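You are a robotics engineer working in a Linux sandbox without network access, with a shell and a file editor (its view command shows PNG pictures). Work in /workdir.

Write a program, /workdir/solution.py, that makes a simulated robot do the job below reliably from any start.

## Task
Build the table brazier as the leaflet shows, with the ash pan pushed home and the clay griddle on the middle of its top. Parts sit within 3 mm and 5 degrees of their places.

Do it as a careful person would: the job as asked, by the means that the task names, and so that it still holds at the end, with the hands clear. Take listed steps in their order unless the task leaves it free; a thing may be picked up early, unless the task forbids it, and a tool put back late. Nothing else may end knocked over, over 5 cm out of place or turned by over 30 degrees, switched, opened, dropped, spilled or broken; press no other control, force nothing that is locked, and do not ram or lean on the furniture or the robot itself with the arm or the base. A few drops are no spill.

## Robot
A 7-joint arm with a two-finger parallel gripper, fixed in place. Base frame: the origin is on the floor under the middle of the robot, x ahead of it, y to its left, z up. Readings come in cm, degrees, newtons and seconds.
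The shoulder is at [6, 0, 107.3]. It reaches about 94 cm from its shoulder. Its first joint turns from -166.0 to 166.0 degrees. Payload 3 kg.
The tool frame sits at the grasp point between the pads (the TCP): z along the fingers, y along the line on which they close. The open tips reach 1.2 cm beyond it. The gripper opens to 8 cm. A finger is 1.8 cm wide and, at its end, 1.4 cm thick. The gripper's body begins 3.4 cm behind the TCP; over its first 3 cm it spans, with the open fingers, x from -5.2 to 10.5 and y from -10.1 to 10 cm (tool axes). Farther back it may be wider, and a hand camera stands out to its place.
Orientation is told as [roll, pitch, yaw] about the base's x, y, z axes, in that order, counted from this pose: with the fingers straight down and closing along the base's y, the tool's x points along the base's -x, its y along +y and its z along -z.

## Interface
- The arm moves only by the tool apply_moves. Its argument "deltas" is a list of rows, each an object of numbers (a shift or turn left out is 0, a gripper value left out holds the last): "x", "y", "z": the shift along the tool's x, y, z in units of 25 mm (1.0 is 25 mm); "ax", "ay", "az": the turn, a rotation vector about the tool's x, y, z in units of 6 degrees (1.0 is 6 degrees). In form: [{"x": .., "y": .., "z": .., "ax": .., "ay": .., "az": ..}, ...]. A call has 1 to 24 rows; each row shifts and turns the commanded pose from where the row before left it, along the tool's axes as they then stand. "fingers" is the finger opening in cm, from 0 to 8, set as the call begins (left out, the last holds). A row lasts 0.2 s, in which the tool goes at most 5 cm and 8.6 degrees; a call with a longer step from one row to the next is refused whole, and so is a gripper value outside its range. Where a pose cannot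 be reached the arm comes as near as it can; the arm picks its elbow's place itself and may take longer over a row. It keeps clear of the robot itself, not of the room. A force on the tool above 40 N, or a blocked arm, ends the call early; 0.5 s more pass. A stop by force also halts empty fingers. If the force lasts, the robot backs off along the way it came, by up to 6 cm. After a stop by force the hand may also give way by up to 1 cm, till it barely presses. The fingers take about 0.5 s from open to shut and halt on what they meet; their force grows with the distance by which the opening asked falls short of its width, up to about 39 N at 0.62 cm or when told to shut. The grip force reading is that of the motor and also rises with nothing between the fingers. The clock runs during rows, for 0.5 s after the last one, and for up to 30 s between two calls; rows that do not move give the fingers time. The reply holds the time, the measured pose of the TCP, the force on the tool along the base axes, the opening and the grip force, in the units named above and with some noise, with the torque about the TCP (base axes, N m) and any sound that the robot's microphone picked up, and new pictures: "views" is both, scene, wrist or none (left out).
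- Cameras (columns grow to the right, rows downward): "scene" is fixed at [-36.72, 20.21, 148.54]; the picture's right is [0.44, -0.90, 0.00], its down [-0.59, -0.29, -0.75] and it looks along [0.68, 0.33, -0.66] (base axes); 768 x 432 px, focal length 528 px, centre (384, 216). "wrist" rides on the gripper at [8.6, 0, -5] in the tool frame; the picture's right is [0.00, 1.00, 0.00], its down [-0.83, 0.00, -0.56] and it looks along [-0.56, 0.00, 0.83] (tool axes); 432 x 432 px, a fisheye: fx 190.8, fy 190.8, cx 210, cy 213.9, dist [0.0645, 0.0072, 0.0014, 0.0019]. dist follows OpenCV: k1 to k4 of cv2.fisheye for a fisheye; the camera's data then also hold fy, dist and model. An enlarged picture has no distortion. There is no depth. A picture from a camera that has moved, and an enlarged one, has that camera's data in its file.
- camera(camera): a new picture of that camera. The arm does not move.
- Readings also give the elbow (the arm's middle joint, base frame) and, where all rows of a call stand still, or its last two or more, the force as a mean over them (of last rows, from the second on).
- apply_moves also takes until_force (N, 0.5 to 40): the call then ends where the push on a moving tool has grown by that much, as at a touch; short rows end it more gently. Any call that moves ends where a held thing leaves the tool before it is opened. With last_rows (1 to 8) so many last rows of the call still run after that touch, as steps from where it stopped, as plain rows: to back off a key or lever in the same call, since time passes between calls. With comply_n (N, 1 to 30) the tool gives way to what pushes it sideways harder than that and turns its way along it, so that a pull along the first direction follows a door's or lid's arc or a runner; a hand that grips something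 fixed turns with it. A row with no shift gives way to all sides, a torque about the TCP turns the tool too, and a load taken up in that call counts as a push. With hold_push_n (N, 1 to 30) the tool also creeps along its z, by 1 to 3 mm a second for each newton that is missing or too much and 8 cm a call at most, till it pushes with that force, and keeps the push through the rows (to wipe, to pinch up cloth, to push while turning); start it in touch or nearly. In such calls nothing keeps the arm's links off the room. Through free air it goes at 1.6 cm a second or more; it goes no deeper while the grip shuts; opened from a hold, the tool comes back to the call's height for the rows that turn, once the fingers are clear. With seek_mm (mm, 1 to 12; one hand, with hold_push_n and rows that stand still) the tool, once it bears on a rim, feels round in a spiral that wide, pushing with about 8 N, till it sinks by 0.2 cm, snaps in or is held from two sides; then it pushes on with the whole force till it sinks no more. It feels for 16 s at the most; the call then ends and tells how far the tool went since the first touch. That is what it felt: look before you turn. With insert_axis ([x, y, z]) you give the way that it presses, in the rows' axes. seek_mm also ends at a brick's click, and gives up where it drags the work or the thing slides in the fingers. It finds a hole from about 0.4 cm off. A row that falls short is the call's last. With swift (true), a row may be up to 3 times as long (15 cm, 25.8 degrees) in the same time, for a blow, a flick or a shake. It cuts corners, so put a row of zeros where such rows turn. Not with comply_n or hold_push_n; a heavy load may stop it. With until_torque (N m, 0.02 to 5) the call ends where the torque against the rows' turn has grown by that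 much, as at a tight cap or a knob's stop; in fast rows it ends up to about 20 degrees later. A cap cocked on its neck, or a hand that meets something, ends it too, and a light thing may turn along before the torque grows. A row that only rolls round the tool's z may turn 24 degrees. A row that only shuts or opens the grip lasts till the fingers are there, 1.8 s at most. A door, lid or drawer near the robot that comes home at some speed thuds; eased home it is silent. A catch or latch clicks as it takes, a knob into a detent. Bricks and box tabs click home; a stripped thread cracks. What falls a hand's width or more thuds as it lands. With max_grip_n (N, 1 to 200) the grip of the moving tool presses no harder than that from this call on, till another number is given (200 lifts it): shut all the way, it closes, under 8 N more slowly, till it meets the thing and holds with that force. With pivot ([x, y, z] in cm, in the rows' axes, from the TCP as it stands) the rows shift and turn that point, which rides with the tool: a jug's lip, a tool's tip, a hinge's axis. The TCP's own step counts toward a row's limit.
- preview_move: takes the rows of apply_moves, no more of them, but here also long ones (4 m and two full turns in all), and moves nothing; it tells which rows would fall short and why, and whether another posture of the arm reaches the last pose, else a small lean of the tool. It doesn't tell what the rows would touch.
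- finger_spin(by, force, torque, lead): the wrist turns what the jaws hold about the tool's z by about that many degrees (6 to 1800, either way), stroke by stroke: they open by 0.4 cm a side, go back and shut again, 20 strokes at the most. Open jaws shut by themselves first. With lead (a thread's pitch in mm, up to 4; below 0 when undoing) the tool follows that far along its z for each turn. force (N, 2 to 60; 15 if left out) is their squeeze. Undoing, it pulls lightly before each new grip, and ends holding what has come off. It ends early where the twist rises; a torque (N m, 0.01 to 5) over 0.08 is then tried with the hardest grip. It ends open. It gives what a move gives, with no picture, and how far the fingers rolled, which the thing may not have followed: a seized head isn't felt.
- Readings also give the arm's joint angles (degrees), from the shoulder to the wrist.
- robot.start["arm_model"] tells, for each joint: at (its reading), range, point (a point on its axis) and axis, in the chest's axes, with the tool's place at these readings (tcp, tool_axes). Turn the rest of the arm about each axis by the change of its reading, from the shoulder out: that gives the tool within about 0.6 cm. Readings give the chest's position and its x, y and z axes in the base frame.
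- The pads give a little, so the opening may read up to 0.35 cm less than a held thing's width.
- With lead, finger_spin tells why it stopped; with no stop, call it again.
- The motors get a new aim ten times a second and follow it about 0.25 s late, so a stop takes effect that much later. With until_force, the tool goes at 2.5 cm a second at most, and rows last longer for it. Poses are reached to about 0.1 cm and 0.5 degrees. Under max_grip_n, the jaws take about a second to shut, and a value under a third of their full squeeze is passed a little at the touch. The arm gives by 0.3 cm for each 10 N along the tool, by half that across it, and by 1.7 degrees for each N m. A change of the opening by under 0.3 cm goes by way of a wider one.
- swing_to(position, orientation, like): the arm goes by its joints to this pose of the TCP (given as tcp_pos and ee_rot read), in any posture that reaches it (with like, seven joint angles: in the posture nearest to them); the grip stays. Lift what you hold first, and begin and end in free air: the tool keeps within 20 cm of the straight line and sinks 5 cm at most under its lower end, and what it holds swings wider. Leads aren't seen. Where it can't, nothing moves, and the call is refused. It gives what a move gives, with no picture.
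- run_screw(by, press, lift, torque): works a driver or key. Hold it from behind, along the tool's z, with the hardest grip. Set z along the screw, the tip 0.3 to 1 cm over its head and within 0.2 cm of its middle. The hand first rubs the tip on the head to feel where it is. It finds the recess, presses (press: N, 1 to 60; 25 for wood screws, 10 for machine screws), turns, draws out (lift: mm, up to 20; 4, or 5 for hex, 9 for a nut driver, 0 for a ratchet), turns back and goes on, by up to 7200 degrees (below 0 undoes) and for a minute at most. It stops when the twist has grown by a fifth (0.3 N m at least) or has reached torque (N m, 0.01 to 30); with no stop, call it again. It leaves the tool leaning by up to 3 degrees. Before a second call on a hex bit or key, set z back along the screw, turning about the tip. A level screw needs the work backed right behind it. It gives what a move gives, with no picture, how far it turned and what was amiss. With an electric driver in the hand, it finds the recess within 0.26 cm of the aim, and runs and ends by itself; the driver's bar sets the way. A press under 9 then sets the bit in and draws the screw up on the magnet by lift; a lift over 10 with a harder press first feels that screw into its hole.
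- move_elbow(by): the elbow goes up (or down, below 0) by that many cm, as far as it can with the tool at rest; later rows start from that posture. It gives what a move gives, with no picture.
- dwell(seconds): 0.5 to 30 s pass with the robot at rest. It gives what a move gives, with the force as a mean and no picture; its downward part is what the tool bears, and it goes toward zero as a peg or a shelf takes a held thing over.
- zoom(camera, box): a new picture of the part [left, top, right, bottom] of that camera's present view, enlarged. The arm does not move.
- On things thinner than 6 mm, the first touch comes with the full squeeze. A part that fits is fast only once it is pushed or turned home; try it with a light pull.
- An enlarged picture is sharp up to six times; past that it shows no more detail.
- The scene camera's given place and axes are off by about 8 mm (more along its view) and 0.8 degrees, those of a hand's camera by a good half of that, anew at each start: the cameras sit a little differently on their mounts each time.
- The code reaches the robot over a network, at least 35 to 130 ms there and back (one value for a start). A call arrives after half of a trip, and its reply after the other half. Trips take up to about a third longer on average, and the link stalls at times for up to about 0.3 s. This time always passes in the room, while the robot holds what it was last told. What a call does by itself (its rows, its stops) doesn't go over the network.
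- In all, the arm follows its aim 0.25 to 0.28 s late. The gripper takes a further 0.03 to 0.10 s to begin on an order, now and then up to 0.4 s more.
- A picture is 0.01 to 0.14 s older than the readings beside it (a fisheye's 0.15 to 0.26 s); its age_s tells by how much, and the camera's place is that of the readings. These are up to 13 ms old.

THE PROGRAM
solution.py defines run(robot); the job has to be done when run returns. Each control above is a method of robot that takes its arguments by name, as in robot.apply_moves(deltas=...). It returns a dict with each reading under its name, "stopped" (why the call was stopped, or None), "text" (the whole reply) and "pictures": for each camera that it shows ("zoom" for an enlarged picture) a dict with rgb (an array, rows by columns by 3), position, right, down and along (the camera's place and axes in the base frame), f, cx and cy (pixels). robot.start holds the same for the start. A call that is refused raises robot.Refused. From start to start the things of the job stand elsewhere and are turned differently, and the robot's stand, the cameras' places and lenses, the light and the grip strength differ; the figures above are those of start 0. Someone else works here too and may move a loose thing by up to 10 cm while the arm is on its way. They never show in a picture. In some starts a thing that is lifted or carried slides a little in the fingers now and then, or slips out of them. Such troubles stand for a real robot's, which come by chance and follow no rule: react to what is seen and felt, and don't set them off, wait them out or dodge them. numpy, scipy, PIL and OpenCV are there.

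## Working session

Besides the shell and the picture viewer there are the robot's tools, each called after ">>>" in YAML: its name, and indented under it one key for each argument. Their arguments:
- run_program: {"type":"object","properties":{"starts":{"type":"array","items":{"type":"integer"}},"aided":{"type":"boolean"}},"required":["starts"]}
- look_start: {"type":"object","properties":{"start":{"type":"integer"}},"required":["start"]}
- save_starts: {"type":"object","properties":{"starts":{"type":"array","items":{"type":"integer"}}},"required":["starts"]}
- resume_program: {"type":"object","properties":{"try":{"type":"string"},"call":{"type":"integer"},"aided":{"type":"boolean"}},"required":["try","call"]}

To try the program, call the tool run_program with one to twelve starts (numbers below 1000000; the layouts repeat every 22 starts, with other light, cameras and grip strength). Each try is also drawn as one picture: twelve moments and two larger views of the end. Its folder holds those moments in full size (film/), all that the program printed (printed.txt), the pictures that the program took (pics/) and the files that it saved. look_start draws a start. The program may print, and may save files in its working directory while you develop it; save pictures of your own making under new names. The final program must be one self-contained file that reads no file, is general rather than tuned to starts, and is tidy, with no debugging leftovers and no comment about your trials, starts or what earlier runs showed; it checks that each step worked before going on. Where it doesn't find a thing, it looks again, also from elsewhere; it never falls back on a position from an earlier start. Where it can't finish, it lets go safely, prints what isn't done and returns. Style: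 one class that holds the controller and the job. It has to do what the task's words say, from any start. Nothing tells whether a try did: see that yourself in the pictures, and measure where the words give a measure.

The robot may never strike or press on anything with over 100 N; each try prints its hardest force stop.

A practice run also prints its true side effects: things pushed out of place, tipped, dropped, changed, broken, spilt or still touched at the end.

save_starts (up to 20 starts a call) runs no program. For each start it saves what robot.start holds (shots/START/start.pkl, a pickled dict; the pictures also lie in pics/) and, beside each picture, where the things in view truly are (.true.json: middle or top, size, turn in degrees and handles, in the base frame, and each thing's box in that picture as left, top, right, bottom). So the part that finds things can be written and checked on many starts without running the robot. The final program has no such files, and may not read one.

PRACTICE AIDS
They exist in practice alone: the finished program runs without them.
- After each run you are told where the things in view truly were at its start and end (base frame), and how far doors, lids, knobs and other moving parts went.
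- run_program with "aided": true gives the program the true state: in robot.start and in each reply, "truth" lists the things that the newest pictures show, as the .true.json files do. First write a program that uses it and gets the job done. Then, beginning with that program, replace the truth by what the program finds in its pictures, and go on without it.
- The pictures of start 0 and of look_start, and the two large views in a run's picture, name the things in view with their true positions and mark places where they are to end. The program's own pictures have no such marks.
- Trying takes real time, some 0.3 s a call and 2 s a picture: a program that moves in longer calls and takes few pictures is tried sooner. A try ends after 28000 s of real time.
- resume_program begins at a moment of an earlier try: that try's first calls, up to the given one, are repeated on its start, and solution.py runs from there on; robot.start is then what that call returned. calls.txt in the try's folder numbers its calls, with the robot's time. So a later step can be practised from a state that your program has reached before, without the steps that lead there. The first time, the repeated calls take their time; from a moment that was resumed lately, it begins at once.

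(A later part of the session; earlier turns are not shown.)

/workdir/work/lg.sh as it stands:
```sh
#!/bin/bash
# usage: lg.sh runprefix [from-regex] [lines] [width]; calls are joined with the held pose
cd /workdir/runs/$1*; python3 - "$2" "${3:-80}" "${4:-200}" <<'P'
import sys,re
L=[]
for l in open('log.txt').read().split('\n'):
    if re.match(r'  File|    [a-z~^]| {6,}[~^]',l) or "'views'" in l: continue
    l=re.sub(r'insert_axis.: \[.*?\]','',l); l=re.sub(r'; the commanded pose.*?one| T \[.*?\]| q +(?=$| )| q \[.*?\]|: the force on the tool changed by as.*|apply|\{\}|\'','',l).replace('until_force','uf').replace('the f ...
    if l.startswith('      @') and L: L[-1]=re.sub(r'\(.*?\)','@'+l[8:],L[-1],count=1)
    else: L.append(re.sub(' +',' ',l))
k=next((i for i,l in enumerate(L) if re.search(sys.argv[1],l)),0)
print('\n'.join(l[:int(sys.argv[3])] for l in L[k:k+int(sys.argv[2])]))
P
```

```bash
cd /workdir/work && ./lg.sh 090_start628 'INSTALL handle wall call 80' 48 170; cat ../src/k_handle.py
```

```text
INSTALL handle wall call 80 cpu 46
ROUND call 80
 #81 t174.4 5 (17.35 9.78 14.50 | -0.1 -5.1 -32.9) F [0.0, 0.8, -0.2] w 1.32 0.0
 BASE (-0.07 0.03 0.00 | 0.0 -0.0 -0.0) 0.76/331
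REMEASURE handle wall True (19.00 4.78 2.43 | 104.3 0.2 -169.3) change (0.15 0.01 -0.14 | -0.5 -0.5 -0.4) d011_re_handle_wall
SLIDE handle wall (17.70 11.67 3.75 | -0.0 0.0 -0.0) [ 1.3 -2.3 -0. ] 
 #84 t183.4 6 {fingers: 0.0} (17.71 11.53 9.77 | 0.2 -0.1 -0.2) F [0.2, -0.7, -0.4] w 0.0 28.6
REMEASURE handle wall True (18.99 4.77 2.41 | 104.6 0.1 -169.4) change (0.02 -0.02 -0.00 | 0.3 -0.0 0.1) d012_re_handle_wall
 #87 t187.4 7 {uf: 5} (17.65 11.59 4.18 | -0.3 0.2 -0.3) F [-0.1, -0.4, -0.4] w 0.0 28.6 
 #88 t189.6 11 {uf: 4} (17.67 11.56 3.73 | -0.3 0.2 -0.3) F [0.5, -0.4, 0.0] w 0.0 28.6 STOP 8
 #89 t190.8 3 {hold_push_n: 7, } (17.69 11.59 3.72 | -0.2 0.1 -0.3) F [-1.18, -1.89, 6.14] w 0.0 28.9
 #90 t192.8 7 {hold_push_n: 7, } (18.83 9.38 3.68 | -0.1 0.2 -0.2) F [-1.6, 2.7, 4.5] w 0.0 28.2 
 #91 t195.0 4 {uf: 10} (18.87 9.24 7.35 | -0.5 0.4 -0.2) F [-0.1, -0.1, -0.1] w 0.0 29.6
ROUND call 91
 #92 t197.3 6 (18.49 7.39 14.52 | 0.1 -4.9 -35.0) F [0.3, 0.2, -0.3] w 0.0 28.9
 BASE (0.00 0.03 -0.00 | 0.0 0.0 -0.1) 0.70/305
REMEASURE handle wall True (19.81 3.05 2.45 | 104.4 0.2 -171.3) change (0.23 0.17 0.49 | -0.2 -1.9 0.4) d013_re_handle_wall
SLIDE handle wall (18.74 9.98 3.76 | -0.0 0.0 -0.0) [ 1.3 -2.3 -0. ] 
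 #95 t206.2 6 {fingers: 0.0} (18.71 9.91 9.73 | 0.2 -0.1 -0.3) F [0.3, 0.8, -0.1] w 0.0 28.9
REMEASURE handle wall True (19.80 3.04 2.44 | 104.7 0.1 -171.3) change (0.01 -0.01 -0.00 | 0.3 -0.0 0.1) d014_re_handle_wall
 #98 t210.2 7 {uf: 5} (18.67 9.97 4.28 | -0.2 0.2 -0.2) F [0.1, -0.1, -0.1] w 0.0 29.0 
 #99 t212.7 11 {uf: 4} (18.70 9.86 3.73 | -0.2 0.2 -0.2) F [0.7, -0.5, 0.7] w 0.0 28.6 STOP 9
 #100 t213.9 3 {hold_push_n: 7, } (18.72 9.89 3.72 | -0.2 0.1 -0.2) F [-1.66, -2.09, 6.48] w 0.0 28.7
 #101 t216.0 7 {hold_push_n: 7, } (19.99 7.75 3.65 | 0.1 0.1 -0.2) F [-1.0, 2.4, 6.4] w 0.0 29.2 
 #102 t218.2 5 {uf: 10} (20.00 7.61 7.34 | -0.3 0.3 -0.2) F [-0.4, 0.1, 1.0] w 0.0 29.0
ROUND call 102
 #103 t220.4 6 (19.63 5.76 14.48 | 0.2 -4.9 -36.5) F [0.7, 0.5, 0.2] w 0.0 29.3
 BASE (0.02 -0.01 0.00 | -0.0 0.0 0.0) 0.71/254
REMEASURE handle wall True (20.67 1.54 2.46 | 104.5 0.1 -172.5) change (0.30 0.19 0.64 | -0.2 -1.2 0.3) d015_re_handle_wall
SLIDE handle wall (19.76 8.49 3.76 | -0.0 0.0 -0.0) [ 0.7 -2.5 -0. ] 
 #106 t229.8 6 {fingers: 0.0} (19.72 8.44 9.80 | -0.3 0.0 0.0) F [0.0, -0.8, -0.3] w 0.0 28.7
REMEASURE handle wall True (20.67 1.54 2.45 | 104.7 0.0 -172.6) change (0.00 -0.00 -0.00 | 0.2 -0.0 0.0) d016_re_handle_wall
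 #109 t234.0 7 {uf: 5} (19.68 8.51 4.28 | -0.1 0.3 -0.2) F [-0.2, -0.3, 0.7] w 0.0 28.6 
 #110 t236.5 12 {uf: 4} (19.66 8.49 3.72 | -0.0 0.4 -0.2) F [-0.4, 0.0, -0.2] w 0.0 29.4 STOP 9
 #111 t237.7 3 {hold_push_n: 7, } (19.68 8.52 3.71 | 0.1 0.2 -0.2) F [-1.33, -2.33, 6.7] w 0.0 28.6
 #112 t239.7 7 {hold_push_n: 7, } (20.27 6.13 3.71 | 0.3 0.3 -0.1) F [-0.7, 2.7, 5.2] w 0.0 28.5 
 #113 t242.0 4 {uf: 10} (20.29 5.96 7.34 | -0.1 0.5 -0.1) F [-0.2, 0.9, 0.2] w 0.0 28.8
ROUND call 113
 #114 t244.3 6 (19.85 4.07 14.59 | 0.4 -5.2 -37.8) F [0.3, -0.2, 0.4] w 0.0 28.9
 BASE (0.01 0.03 0.00 | 0.0 -0.0 -0.1) 0.75/233
REMEASURE handle wall True (21.12 -0.24 2.48 | 104.5 -0.1 -173.0) change (0.08 0.17 0.55 | -0.2 -0.5 0.2) d017_re_handle_wall
TAKE handle wall (-0.00 1.90 7.25 | -0.0 60.0 90.0) open 6.800000000000001 scoop 62 short 0.0
 #117 t250.7 8 {fingers: 6.8} (20.22 5.86 8.54 | -0.3 17.6 -83.1) F [-1.1, 0.3, 0.1] w 6.85 0.1 
REMEASURE handle wall True (21.12 -0.24 2.48 | 104.5 -0.0 -173.0) change (0.00 -0.01 0.00 | 0.1 -0.0 -0.1) d018_re_handle_wall
 #120 t253.9 3 {uf: 6} (20.29 6.11 5.22 | -0.3 17.6 -83.4) F [-0.4, 0.5, 0.0] w 6.85 0.1
 #121 t255.9 7 {uf: 5} (20.33 5.87 2.56 | -0.3 17.5 -83.4) F [-0.7, 0.4, -0.5] w 6.85 0.0 
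 #122 t257.6 4 {fingers: 0.0} (20.33 5.87 2.57 | -0.3 17.5 -83.4) F [0.02, 0.1, -0.01] w 5.18 39.5
 #123 t261.5 16 {uf: 15} (20.33 5.83 7.38 | -0.3 29.9 -83.1) F [-0.6, 0.2, -2.5] w 5.15 39.3 
    # ------------------------------------------------------------ handling

    def come_to(self, item, grip, views):
        """Brings the hand above its place at an item, and looks once more. Gives the rest of the way."""
        self.attempts.append(item.pose @ grip.pose)
        self.travel(approach(grip, item.pose)[0], fingers=float(grip.opening))
        if not self.remeasure(item, views + self.look(points_of(item))):
            raise RuntimeError(f"the {item.kind} is no longer where it was")
        self.attempts[-1] = item.pose @ grip.pose
        return approach(grip, item.pose)[1:]

    def take(self, item, grip, views):
        """Grips an item and lifts it clear."""
        near, goal = self.come_to(item, grip, views)
        free = self.glide(near, until_force=6) and self.step(goal[:3, 3] - self.tool()[:3, 3], 0.4, until_force=5)
        if not free and gap(self.tool(), goal)[0] > 0.35:
            raise RuntimeError(f"the hand met something on the way to the {item.kind}")
        if grip.feel:
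            self.glide(goal @ shift(z=grip.feel), 0.1, until_force=3)
        if grip.scoop:
            goal, self.dropped = item.pose @ grip.scoop[-1], item
            self.send(paced([self.tool()] + [item.pose @ pose for pose in grip.scoop], 0.3, 3), until_force=10)
            for opening in np.arange(grip.opening - 1.2, 0.6, -1.2):
                self.rest(fingers=float(opening))
        self.rest(4, fingers=0.0)
        if self.reply["stopped"]:      # a jolt has halted the fingers
            self.rest(4, fingers=0.0)
        if not max(0.3 * grip.width, grip.width - 0.5) < self.reply["grip_width"] < grip.width + 0.3:
            raise RuntimeError(f"the fingers did not get the {item.kind}")
        off = inverse(goal) @ self.tool()
        kept = np.r_[off[:3, 3], rotation_vector(off)] * (1, 0, 1, 0, 1, 0)
        height = ENTRIES[item.kind] + 1.2 if self.on_base(item) else 3
        rise = [item.pose @ pose for pose in grip.rise]
        unsure = item.fallen or grip.width > 0.5
        become(item, thing(item.kind, item.pose))
        self.held, self.dropped, item.grip, item.source = item, None, grip, self.tool()
        item.in_hand = inverse(grip.carried @ nudge(kept))
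        risen = not rise or self.send(paced([self.tool()] + rise, 0.4, 3), until_force=15)
        if not (risen and self.step(height * Z, 0.5, until_force=15)):
            raise RuntimeError(f"the {item.kind} did not come free")
        self.rest(3)
        if item.kind.endswith("wall") and -self.reply.get("mean force", self.reply["ft_force"])[2] > WALL_WEIGHT + 1:
            raise RuntimeError(f"something came up with the {item.kind}")
        if unsure:
            self.sight(over_base=False)
            if (item.in_hand @ grip.carried)[2, 3] > 0.8:
                raise RuntimeError(f"the {item.kind} has slid towards the finger tips")

    def on_base(self, item):
        return np.abs(carry(inverse(self.base.pose), middle(item))[:2]).max() < 7.5

    def servo(self, pose, tolerance=0.045):
        """Brings the held item to a pose, correcting until its lowest points are there."""
        item = self.held
        points = item.part.points[item.part.points[:, 2] < item.part.points[:, 2].min() + 0.05]
        slack = tolerance * np.array([3 if item.kind.endswith("wall") else 1, 1, 3])
        for attempt in range(7):
            error = (carry(inverse(pose) @ item.pose, points) - points).mean(0)
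            if gap(pose, item.pose)[1] > 0.35 + 0.05 * attempt:
                self.glide(pose @ inverse(item.in_hand), 0.4, until_force=6)
            elif np.any(np.abs(error) > slack):
                self.step(-pose[:3, :3] @ np.where(np.abs(error) > 0.2, error, 0.65 * error), 0.4, until_force=6)
            else:
                break

    def sweep(self, way):
        """Draws the held wall across the tops of the posts, bearing on them lightly. Tells whether it sank in."""
        item, rim = self.held, self.held.pose[2, 3]
        for _ in range(4):
            self.bear([shift(*length * way) @ self.tool() for length in (0.04, 0.08, 0.12)], 2)
            if item.pose[2, 3] < rim - 0.16:
                return True
        return False

    def enter(self, place):
        """Brings the held item's lower edge in between the posts or over the pins, feeling for the way."""
        item = self.held
        wall, aslant = item.kind.endswith("wall"), item.grip.aslant
        first, enough = 0.4 if aslant else 0.65, 1.4 if wall else 0.42

        def depth():
            return mouth[2, 3] - item.pose[2, 3]

        for number, offset in enumerate(trials(item.kind)):
            if wall or number < 2 or number % 3 == 0:
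                self.sight()
            mouth = shift(z=ENTRIES[item.kind]) @ self.base.pose @ place
            lean = np.clip(slant(item.pose[:3, 2]), HANG, 24) * aslant      # a weak grip lets it sag
            self.servo(shift(z=0.4) @ mouth @ offset @ turn(X, lean))
            self.step((depth() - first) * Z, 0.08, until_force=3)
            if wall and depth() < first - 0.2 and self.sweep(-mouth[:3, 1]) and depth() < first:
                self.step((depth() - first) * Z, 0.08, until_force=3)
            for force in (4, 6, 8) if aslant and depth() > 0.2 else ():
                upright = shift(*item.pose[:3, 3] - mouth[:3, 3] - 0.3 * Z) @ mouth
                poses = [pose @ inverse(item.in_hand) for pose in between(item.pose, upright, 0.1, 1.5)]
                if self.send(poses, until_force=force):
                    break
            for _ in range(3 if wall else 0):
                if 0.15 < depth() < enough and not self.step((depth() - enough - 0.2) * Z, 0.15, until_force=4):
                    self.bear([self.tool()] * 4, 4, comply_n=1.5)
            if depth() > enough:
                return
            self.step(max(depth() + 0.45, 0.8) * Z)
        raise RuntimeError(f"the {item.kind} does not go in")

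    def feed(self, place):
        """Brings the held ash pan through the notch and in between the rails, trying to either side if it catches."""
        item = self.held
        self.sight()
        start, _, inside = way_home(item.kind, self.base.pose @ place)

        def short():
            return (inside - item.pose)[:3, 3] @ inside[:3, 1]

        for x in (0, 0, 0.15, -0.15, 0.3, -0.3):
            self.servo(start @ shift(x), 0.06)
            if self.step(short() * inside[:3, 1], 0.3, until_force=5):
                return
            start = inside @ shift(y=-short() - 0.5)
        raise RuntimeError("the ash pan does not go through the notch")

    def sink(self, level):
        """Lowers the held item till it rests. Tells whether it does so at about this height."""
        item, stalls = self.held, 0

        def height():
            return item.pose[2, 3] - level

        while stalls < 3:
            above = height()
            if above > 0.7 and not self.step(-(above - 0.45) * Z, 0.4, until_force=6):
                if "blocked" in self.reply["stopped"]:
                    break
                self.rest(4, comply_n=1.5)
            elif not self.step(-(height() + 0.5) * Z, 0.1, until_force=4) and height() < 0.35:
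                return True
            stalls += not 0 <= height() <= above - 0.4
        return False

    def let_go(self):
        item, self.held = self.held, None
        self.rest(3, fingers=float(item.grip.release))
        back = self.tool() @ shift(z=-(2.2 if item.grip.short else 0.8))
        self.send([back] + between(back, shift(z=5) @ back, 1.5, 6), until_force=10)

    def release_height(self, goal):
        """How far above its place the held wall has to be let go, for the hand and the wrist to keep clear."""
        item, obstacles = self.held, blocks_of(self.others())
        heights = np.arange(item.grip.short, 7.7, 0.5)
        joints, _ = postures(self.arm, [shift(z=z) @ goal @ inverse(item.in_hand) for z in heights], self.joints())
        return next((z for z, angles in zip(heights, joints) if self.arm_room(angles, obstacles) > -1), heights[-1])

    def fit_in(self, place):
        """Brings the held item to its place on the base and lets go."""
        item = self.held
        start = way_home(item.kind, self.base.pose @ place)[0] @ turn(X, HANG * item.grip.aslant)
        self.travel(start @ inverse(item.in_hand))
        if item.kind == "ash pan":
            self.feed(place)
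            place = place @ shift(y=-PAN_SHORT)
        elif item.kind == "griddle":
            self.sight()
            self.servo(shift(z=0.5) @ self.base.pose @ place)
        else:
            self.enter(place)
        level = (self.base.pose @ place)[2, 3]
        short = self.release_height(self.base.pose @ place) if item.kind.endswith("wall") else 0
        if short:
            self.step((level + short - item.pose[2, 3]) * Z, 0.3, until_force=5)
        elif not self.sink(level) and not item.kind.endswith("wall"):
            raise RuntimeError(f"the {item.kind} does not come to rest where it should")
        self.let_go()
        if item.pose[2, 3] < level + 1:
            item.pose, item.placed = self.base.pose @ place, True
        else:
            self.dropped = item

    def put_down(self, pose):
        """Sets the held item down on the table or on the rack."""
        item = self.held
        self.travel(shift(z=3) @ pose @ inverse(item.in_hand))
        self.sink(pose[2, 3])
        self.let_go()
        become(item, thing(item.kind, pose, item.kind.endswith("wall")))

    def put_back(self):
        """Lowers the held item where it was taken, or else where it is, till it touches, and lets go."""
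        item = self.held
        try:
            if self.on_base(item):
                self.step(max(self.level() + PIN_TOP + 0.5 - item.pose[2, 3], 0) * Z, 0.5, until_force=15)
            self.travel(shift(z=4) @ item.source)
            self.servo(shift(z=4) @ item.source @ item.in_hand)
        except RuntimeError as mishap:
            print(mishap)
        if self.held:
            self.step((self.level() - lowest(blocks_of([item])) - 0.3) * Z, 0.3, until_force=4)
            self.let_go()
            self.dropped = item

    def push_home(self, pan):
        """Pushes the ash pan in with the shut fingers until it stops."""
        home = self.base.pose @ PLACES[pan.kind]
        short = -carry(inverse(home), pan.pose[:3, 3])[1]
        chains = [[shift(z=z) @ home @ shift(y=-y) @ push for y, z in ((short + 1, 3), (short + 1, 0), (0, 0))]
                  for push in pushes()]
        merits = self.ease(chains, 0, blocks_of(self.others(pan)))
        if merits.max() <= 0:
            raise RuntimeError("the hand cannot get at the ash pan's knob")
        elbow_swings = np.abs(postures(self.arm, chains)[0][:, 2]).reshape(len(chains), -1).max(1)
        above, start, end = chains[np.argmax(merits - elbow_swings - 9 * (merits <= 0))]
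        self.travel(above, fingers=0.0)
        if not self.glide(start, 0.8, until_force=6):
            raise RuntimeError("the hand met something on the way to the ash pan's knob")
        for _ in range(4):
            short = (end - self.tool())[:3, 3] @ home[:3, 1]
            if short < 0.9 or self.step(home[:3, 1] * (short - 0.8), 0.3, until_force=6):
                self.step(home[:3, 1] * 1.3, 0.08, until_force=4)
                break
        pan.pose = home @ shift(y=min(0, (self.tool() - end)[:3, 3] @ home[:3, 1]))
        self.step(-2 * home[:3, 1] + Z)

    def slide(self, item, press, offset, views):
        """Slides an item with the shut fingers, bearing on it or pushing it from the side."""
        _, goal = self.come_to(item, Record(**{**vars(press), "pose": inverse(item.pose) @ press.pose}), views)
        if not self.glide(shift(z=0.6 * (press.way is None)) @ goal, 0.8, until_force=5):
            raise RuntimeError(f"the hand met something on the way to the {item.kind}")
        if press.way is not None:
            self.step(0.6 * press.way, 0.3, until_force=6)
        elif self.step(-(1.1 + 2.5 * item.fallen) * Z, 0.1, until_force=4) or self.tool()[2, 3] > goal[2, 3] + 0.4:
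            raise RuntimeError(f"the fingers did not come to bear on the {item.kind}")
        start = self.tool()
        if press.way is None:
            self.bear([start] * 3, 7)
            level = self.tool()[2, 3]
            for pose in between(start, shift(*offset) @ start, 3.2, 6):
                self.bear(between(self.tool(), shift(z=self.tool()[2, 3] - pose[2, 3]) @ pose, 0.4, 6), 7)
                if self.tool()[2, 3] < level - 0.8:      # the fingers have slipped off
                    break
        else:
            self.step(offset, 0.4, until_force=6)
        item.pose = shift(*(self.tool()[:2, 3] - start[:2, 3])) @ item.pose
        if press.way is not None:
            self.step(-0.7 * press.way)
        self.step(4 * Z, 1.0, until_force=10)
```

```bash
cd /workdir/src && cat a_head.py b_shape.py e_arm.py
```

```text
"""Builds the table brazier.

Every part is found by fitting its shape to the hand camera's pictures, once on the
table and once more in the fingers, and is then brought home under force control.
Lengths are in cm, angles in degrees, poses are 4 x 4 matrices in the robot's frame.
"""
from itertools import compress, product
from types import SimpleNamespace as Record

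import cv2
import numpy as np
from numpy.linalg import inv as inverse
from scipy import ndimage
from scipy.spatial import KDTree
from scipy.spatial.transform import Rotation

X, Y, Z = np.eye(3)


# ---------------------------------------------------------------- poses

def shift(x=0.0, y=0.0, z=0.0):
    pose = np.eye(4)
    pose[:3, 3] = x, y, z
    return pose


def turn(axis, degrees):
    pose = np.eye(4)
    pose[:3, :3] = cv2.Rodrigues(np.radians(degrees) * np.asarray(axis, float))[0]
    return pose


def nudge(step):
    """The pose of a shift (cm) and a rotation vector (radians)."""
    pose = shift(*step[:3])
    pose[:3, :3] = cv2.Rodrigues(np.array(step[3:], float))[0]
    return pose


def carry(pose, points):
    return np.asarray(points, float) @ pose[:3, :3].T + pose[:3, 3]


def rotation_vector(matrix):
    return Rotation.from_matrix(matrix[:3, :3]).as_rotvec()


def gap(a, b):
    """Distance and angle between two poses."""
    between = inverse(a) @ b
    return np.linalg.norm(between[:3, 3]), np.degrees(np.linalg.norm(rotation_vector(between)))


def aside(a, b):
    """How far the one pose is from lying straight above the other; a turn counts at 6 cm from its axis."""
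    return np.linalg.norm(a[:2, 3] - b[:2, 3]) + gap(a, b)[1] / 10


def heading(vector):
    return np.degrees(np.arctan2(vector[1], vector[0]))


def slant(vector):
    """Angle between a unit vector and straight up."""
    return np.degrees(np.arccos(np.clip(vector[2], -1, 1)))


def wrap(degrees):
    return (degrees + 180) % 360 - 180


def unit(vector):
    return vector / np.maximum(np.linalg.norm(vector, axis=-1, keepdims=True), 1e-9)


# ---------------------------------------------------------------- shapes

ANY, BLUE, RED, CLAY, IRON, METAL, PAPER, SHINE, GREY, BROWN = range(10)


def rectangle(x0, x1, y0, y1):
    return [(x0, y0), (x1, y0), (x1, y1), (x0, y1)]


def circle(x, y, radius, sides=16):
    angles = np.arange(sides) * 2 * np.pi / sides
    return np.c_[x + radius * np.cos(angles), y + radius * np.sin(angles)]


def prism(outline, low, high, tint, place=np.eye(4), holes=(), ends=(0, 1), blocks=None):
    """An outline (anticlockwise) drawn out along z: its edges, and boxes that fill it.

    An edge is its two ends and the normals of its two faces. `ends` tells which of the
    lower and upper rims stand free.
    """
    edges = []
    for ring in [np.array(outline, float)] + [np.array(hole, float)[::-1] for hole in holes]:
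        along = unit(np.roll(ring, -1, 0) - ring)
        outward = np.c_[along[:, 1], -along[:, 0], np.zeros(len(ring))]
        for i, corner in enumerate(ring):
            following = ring[(i + 1) % len(ring)]
            for end in ends:
                height = high if end else low
                edges.append([(*corner, height), (*following, height), outward[i], Z if end else -Z])
            if np.cross(outward[i - 1], outward[i])[2] > 0 and high - low > 0.5:
                edges.append([(*corner, low), (*corner, high), outward[i - 1], outward[i]])
    edges = np.array(edges, float) @ place[:3, :3].T
    edges[:, :2] += place[:3, 3]
    if blocks is None:
        (x0, y0), (x1, y1) = np.min(outline, 0), np.max(outline, 0)
        blocks = [(x0, x1, y0, y1)]
    corners = [carry(place, [(x0, y0, low), (x1, y1, high)]) for x0, x1, y0, y1 in blocks]
    return Record(edges=edges, tint=tint, boxes=[(c.min(0), c.max(0)) for c in corners])


def block(x0, x1, y0, y1, z0, z1, tint, **options):
    return prism(rectangle(x0, x1, y0, y1), z0, z1, tint, **options)


def shape(*solids, spacing=0.3):
    """A part: points along its edges, to fit to pictures, and boxes, to hide things and to avoid."""
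    rows, tints, owners = [], [], []
    for number, solid in enumerate(solids):
        for start, end, first, second in solid.edges:
            count = max(1, int(round(np.linalg.norm(end - start) / spacing)))
            for fraction in (np.arange(count) + 0.5) / count:
                rows.append([start + fraction * (end - start), unit(end - start), first, second])
            tints += [solid.tint] * count
            owners += [number] * count
    rows = np.array(rows)
    return Record(points=rows[:, 0], tangents=rows[:, 1], first=rows[:, 2], second=rows[:, 3],
                  tints=np.array(tints), owners=np.array(owners),
                  boxes=np.array([box for solid in solids for box in solid.boxes]),
                  box_owners=np.array([n for n, solid in enumerate(solids) for _ in solid.boxes]))


def joined(part, other, place):
    """The shape of a part with another one set square on it."""
    moved = Record(points=carry(place, other.points), boxes=np.sort(carry(place, other.boxes), 1), tints=other.tints,
                   owners=other.owners + part.owners.max() + 1, box_owners=other.box_owners + part.owners.max() + 1,
                   **{name: getattr(other, name) @ place[:3, :3].T for name in ("tangents", "first", "second")})
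    return Record(**{name: np.concatenate([values, getattr(moved, name)]) for name, values in vars(part).items()})


# ---------------------------------------------------------------- arm and hand

DOWN = turn(Y, 180)                            # the tool with its fingers straight down
TIP = 1.15                                     # how far the finger tips reach beyond the TCP
CAMERA_MOUNT = shift(8.62, 0, -5.04) @ turn(Y, -34.27) @ turn(Z, 90)
HAND = np.array([[(-2.3, -10.2, -6), (2.3, 10.2, -3.4)], [(-3.1, -10.2, -10.5), (3.1, 10.2, -6)],
                 [(-5.3, -1.8, -8.8), (-2, 1.8, -3.9)], [(6.9, -1.4, -9), (10.6, 1.4, -4.6)],
                 [(3, -0.7, -10.2), (7, 0.7, -6.5)], [(-4.5, -9.5, -15), (4.5, 10.2, -10.5)]])


def hand_boxes(opening):
    """The hand's body and fingers in the tool frame."""
    finger = np.array([[(-0.9, 0, -0.6), (0.9, 1.4, TIP)], [(-1, 0.4, -1.4), (1, 1.9, -0.6)],
                       [(-1.05, 0.4, -3.4), (1.05, 2.5, -1.4)]]) + opening / 2 * Y
    return np.concatenate([HAND, finger, np.sort(finger * (1, -1, 1), axis=1)])


def blocks_at(pose, boxes):
    """Boxes as rows of centre, three axes and half sizes."""
    rows = np.empty((len(boxes), 5, 3))
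    rows[:, 0], rows[:, 1:4], rows[:, 4] = carry(pose, boxes.mean(1)), pose[:3, :3].T, np.ptp(boxes, axis=1) / 2
    return rows


def clearance(these, those):
    """The least gap between two sets of blocks, below zero if they overlap (separating axes)."""
    radius = np.linalg.norm(these[:, None, 4], axis=2) + np.linalg.norm(those[:, 4], axis=1)
    i, j = np.nonzero(np.linalg.norm(these[:, None, 0] - those[:, 0], axis=2) < radius + 4)
    if not len(i):
        return 4.0
    a, b = these[i], those[j]
    mixed = np.cross(a[:, 1:4, None], b[:, None, 1:4]).reshape(-1, 9, 3)
    axes = np.concatenate([a[:, 1:4], b[:, 1:4], unit(mixed + 1e-7 * a[:, 1:2])], 1)
    width = sum(np.abs(axes @ c[:, 1:4].transpose(0, 2, 1)) @ c[:, 4, :, None] for c in (a, b))
    apart = np.abs(axes @ (a[:, 0] - b[:, 0])[:, :, None]) - width
    return min(4.0, float(apart.max(1).min()))


def lowest(blocks):
    return float(np.min(blocks[:, 0, 2] - np.sum(np.abs(blocks[:, 1:4, 2]) * blocks[:, 4], 1)))


def arm_from(start):
    """The arm's joints in the robot's frame, from the readings at the start."""
    model, chest = start["arm_model"], np.array(start["chest position"])
    tool = shift(*(chest + model["tcp"]))
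    tool[:3, :3] = Rotation.from_matrix(np.transpose(model["tool_axes"])).as_matrix()
    return Record(at=np.radians(model["at"]), limits=np.radians(model["range"]).T, tool=tool,
                  points=chest + model["point"], axes=unit(np.array(model["axis"])))


def forward(arm, joints):
    """For rows of joint angles (radians): tool poses, and each joint's point and axis."""
    frame = np.tile(np.eye(4), (len(joints), 1, 1))
    points, axes = np.empty((2, len(joints), 7, 3))
    for n, (point, axis) in enumerate(zip(arm.points, arm.axes)):
        points[:, n], axes[:, n] = frame[:, :3, :3] @ point + frame[:, :3, 3], frame[:, :3, :3] @ axis
        angle = (joints[:, n] - arm.at[n])[:, None, None]
        skew = np.cross(np.eye(3), axis)
        step = np.tile(np.eye(4), (len(joints), 1, 1))
        step[:, :3, :3] += np.sin(angle) * skew + (1 - np.cos(angle)) * (skew @ skew)
        step[:, :3, 3] = point - step[:, :3, :3] @ point
        frame = frame @ step
    return frame @ arm.tool, points, axes


def postures(arm, poses, seeds=None):
    """Joint angles with the elbow up for these tool poses, and for each the room left (degrees).

    The room is the least distance of a joint from its end or of the elbow from straight;
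    it is below zero where the pose is out of reach.
    """
    poses = np.reshape(poses, (-1, 4, 4))
    low, high = arm.limits.copy()
    low[3], low[5] = np.radians(27), np.radians(-20)
    if seeds is None:
        bearing = heading((poses[:, :3, 3] - 12 * poses[:, :3, 2] - arm.points[0]).T)
        level = Rotation.from_matrix(poses[:, :3, :3] @ DOWN[:3, :3]).as_quat()
        yaw = 2 * np.degrees(np.arctan2(level[:, 2], level[:, 3]))
        seeds = np.tile([0.0, 25, 0, 100, 0, 60, 0], (len(poses), 1))
        seeds[:, 0], seeds[:, 6] = bearing, wrap(bearing - yaw + 45) - 45
        seeds = np.radians(seeds)
    joints = np.array(np.broadcast_to(seeds, (len(poses), 7)))
    for sweep in range(40):
        reached, points, axes = forward(arm, joints)
        twist = Rotation.from_matrix(poses[:, :3, :3] @ reached[:, :3, :3].transpose(0, 2, 1)).as_rotvec()
        error = np.c_[poses[:, :3, 3] - reached[:, :3, 3], 30 * twist]
        jacobian = np.concatenate([np.cross(axes, reached[:, None, :3, 3] - points), 30 * axes], 2)
        wish = 0.3 * (np.exp(-5 * (joints - low)) - np.exp(-5 * (high - joints)))
        wish[:, 2] -= 0.3 * joints[:, 2]
        wish *= sweep < 30
        square = jacobian.transpose(0, 2, 1) @ jacobian + np.eye(6) * (8 if sweep < 12 else 0.5)
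        rest = error[..., None] - jacobian.transpose(0, 2, 1) @ wish[..., None]
        step = wish + (jacobian @ np.linalg.solve(square, rest))[..., 0]
        step /= np.maximum(1, np.abs(step).max(1, keepdims=True) / 0.35)
        joints = np.clip(joints + step, low, high)
    room = np.degrees(np.minimum(joints - low, high - joints).min(1))
    return joints, np.where(np.linalg.norm(error, axis=1) < 0.05, room, -1.0)


def wrist_blocks(arm, joints):
    """Blocks round the forearm and the wrist."""
    _, (points,), (axes,) = forward(arm, joints[None])
    offset = unit(points[6] - points[5] - axes[6] * np.dot(points[6] - points[5], axes[6]))
    return np.array([[points[5] + 4.2 * offset, offset, axes[5], axes[6], (9.4, 5.5, 6)],
                     [points[5] - 14 * axes[4], axes[4], axes[5], np.cross(axes[4], axes[5]), (18, 10, 5)]])


def outward(arm, pose):
    """The level direction from the shoulder to a pose."""
    return unit((pose[:3, 3] - arm.points[0]) * (1, 1, 0))
```

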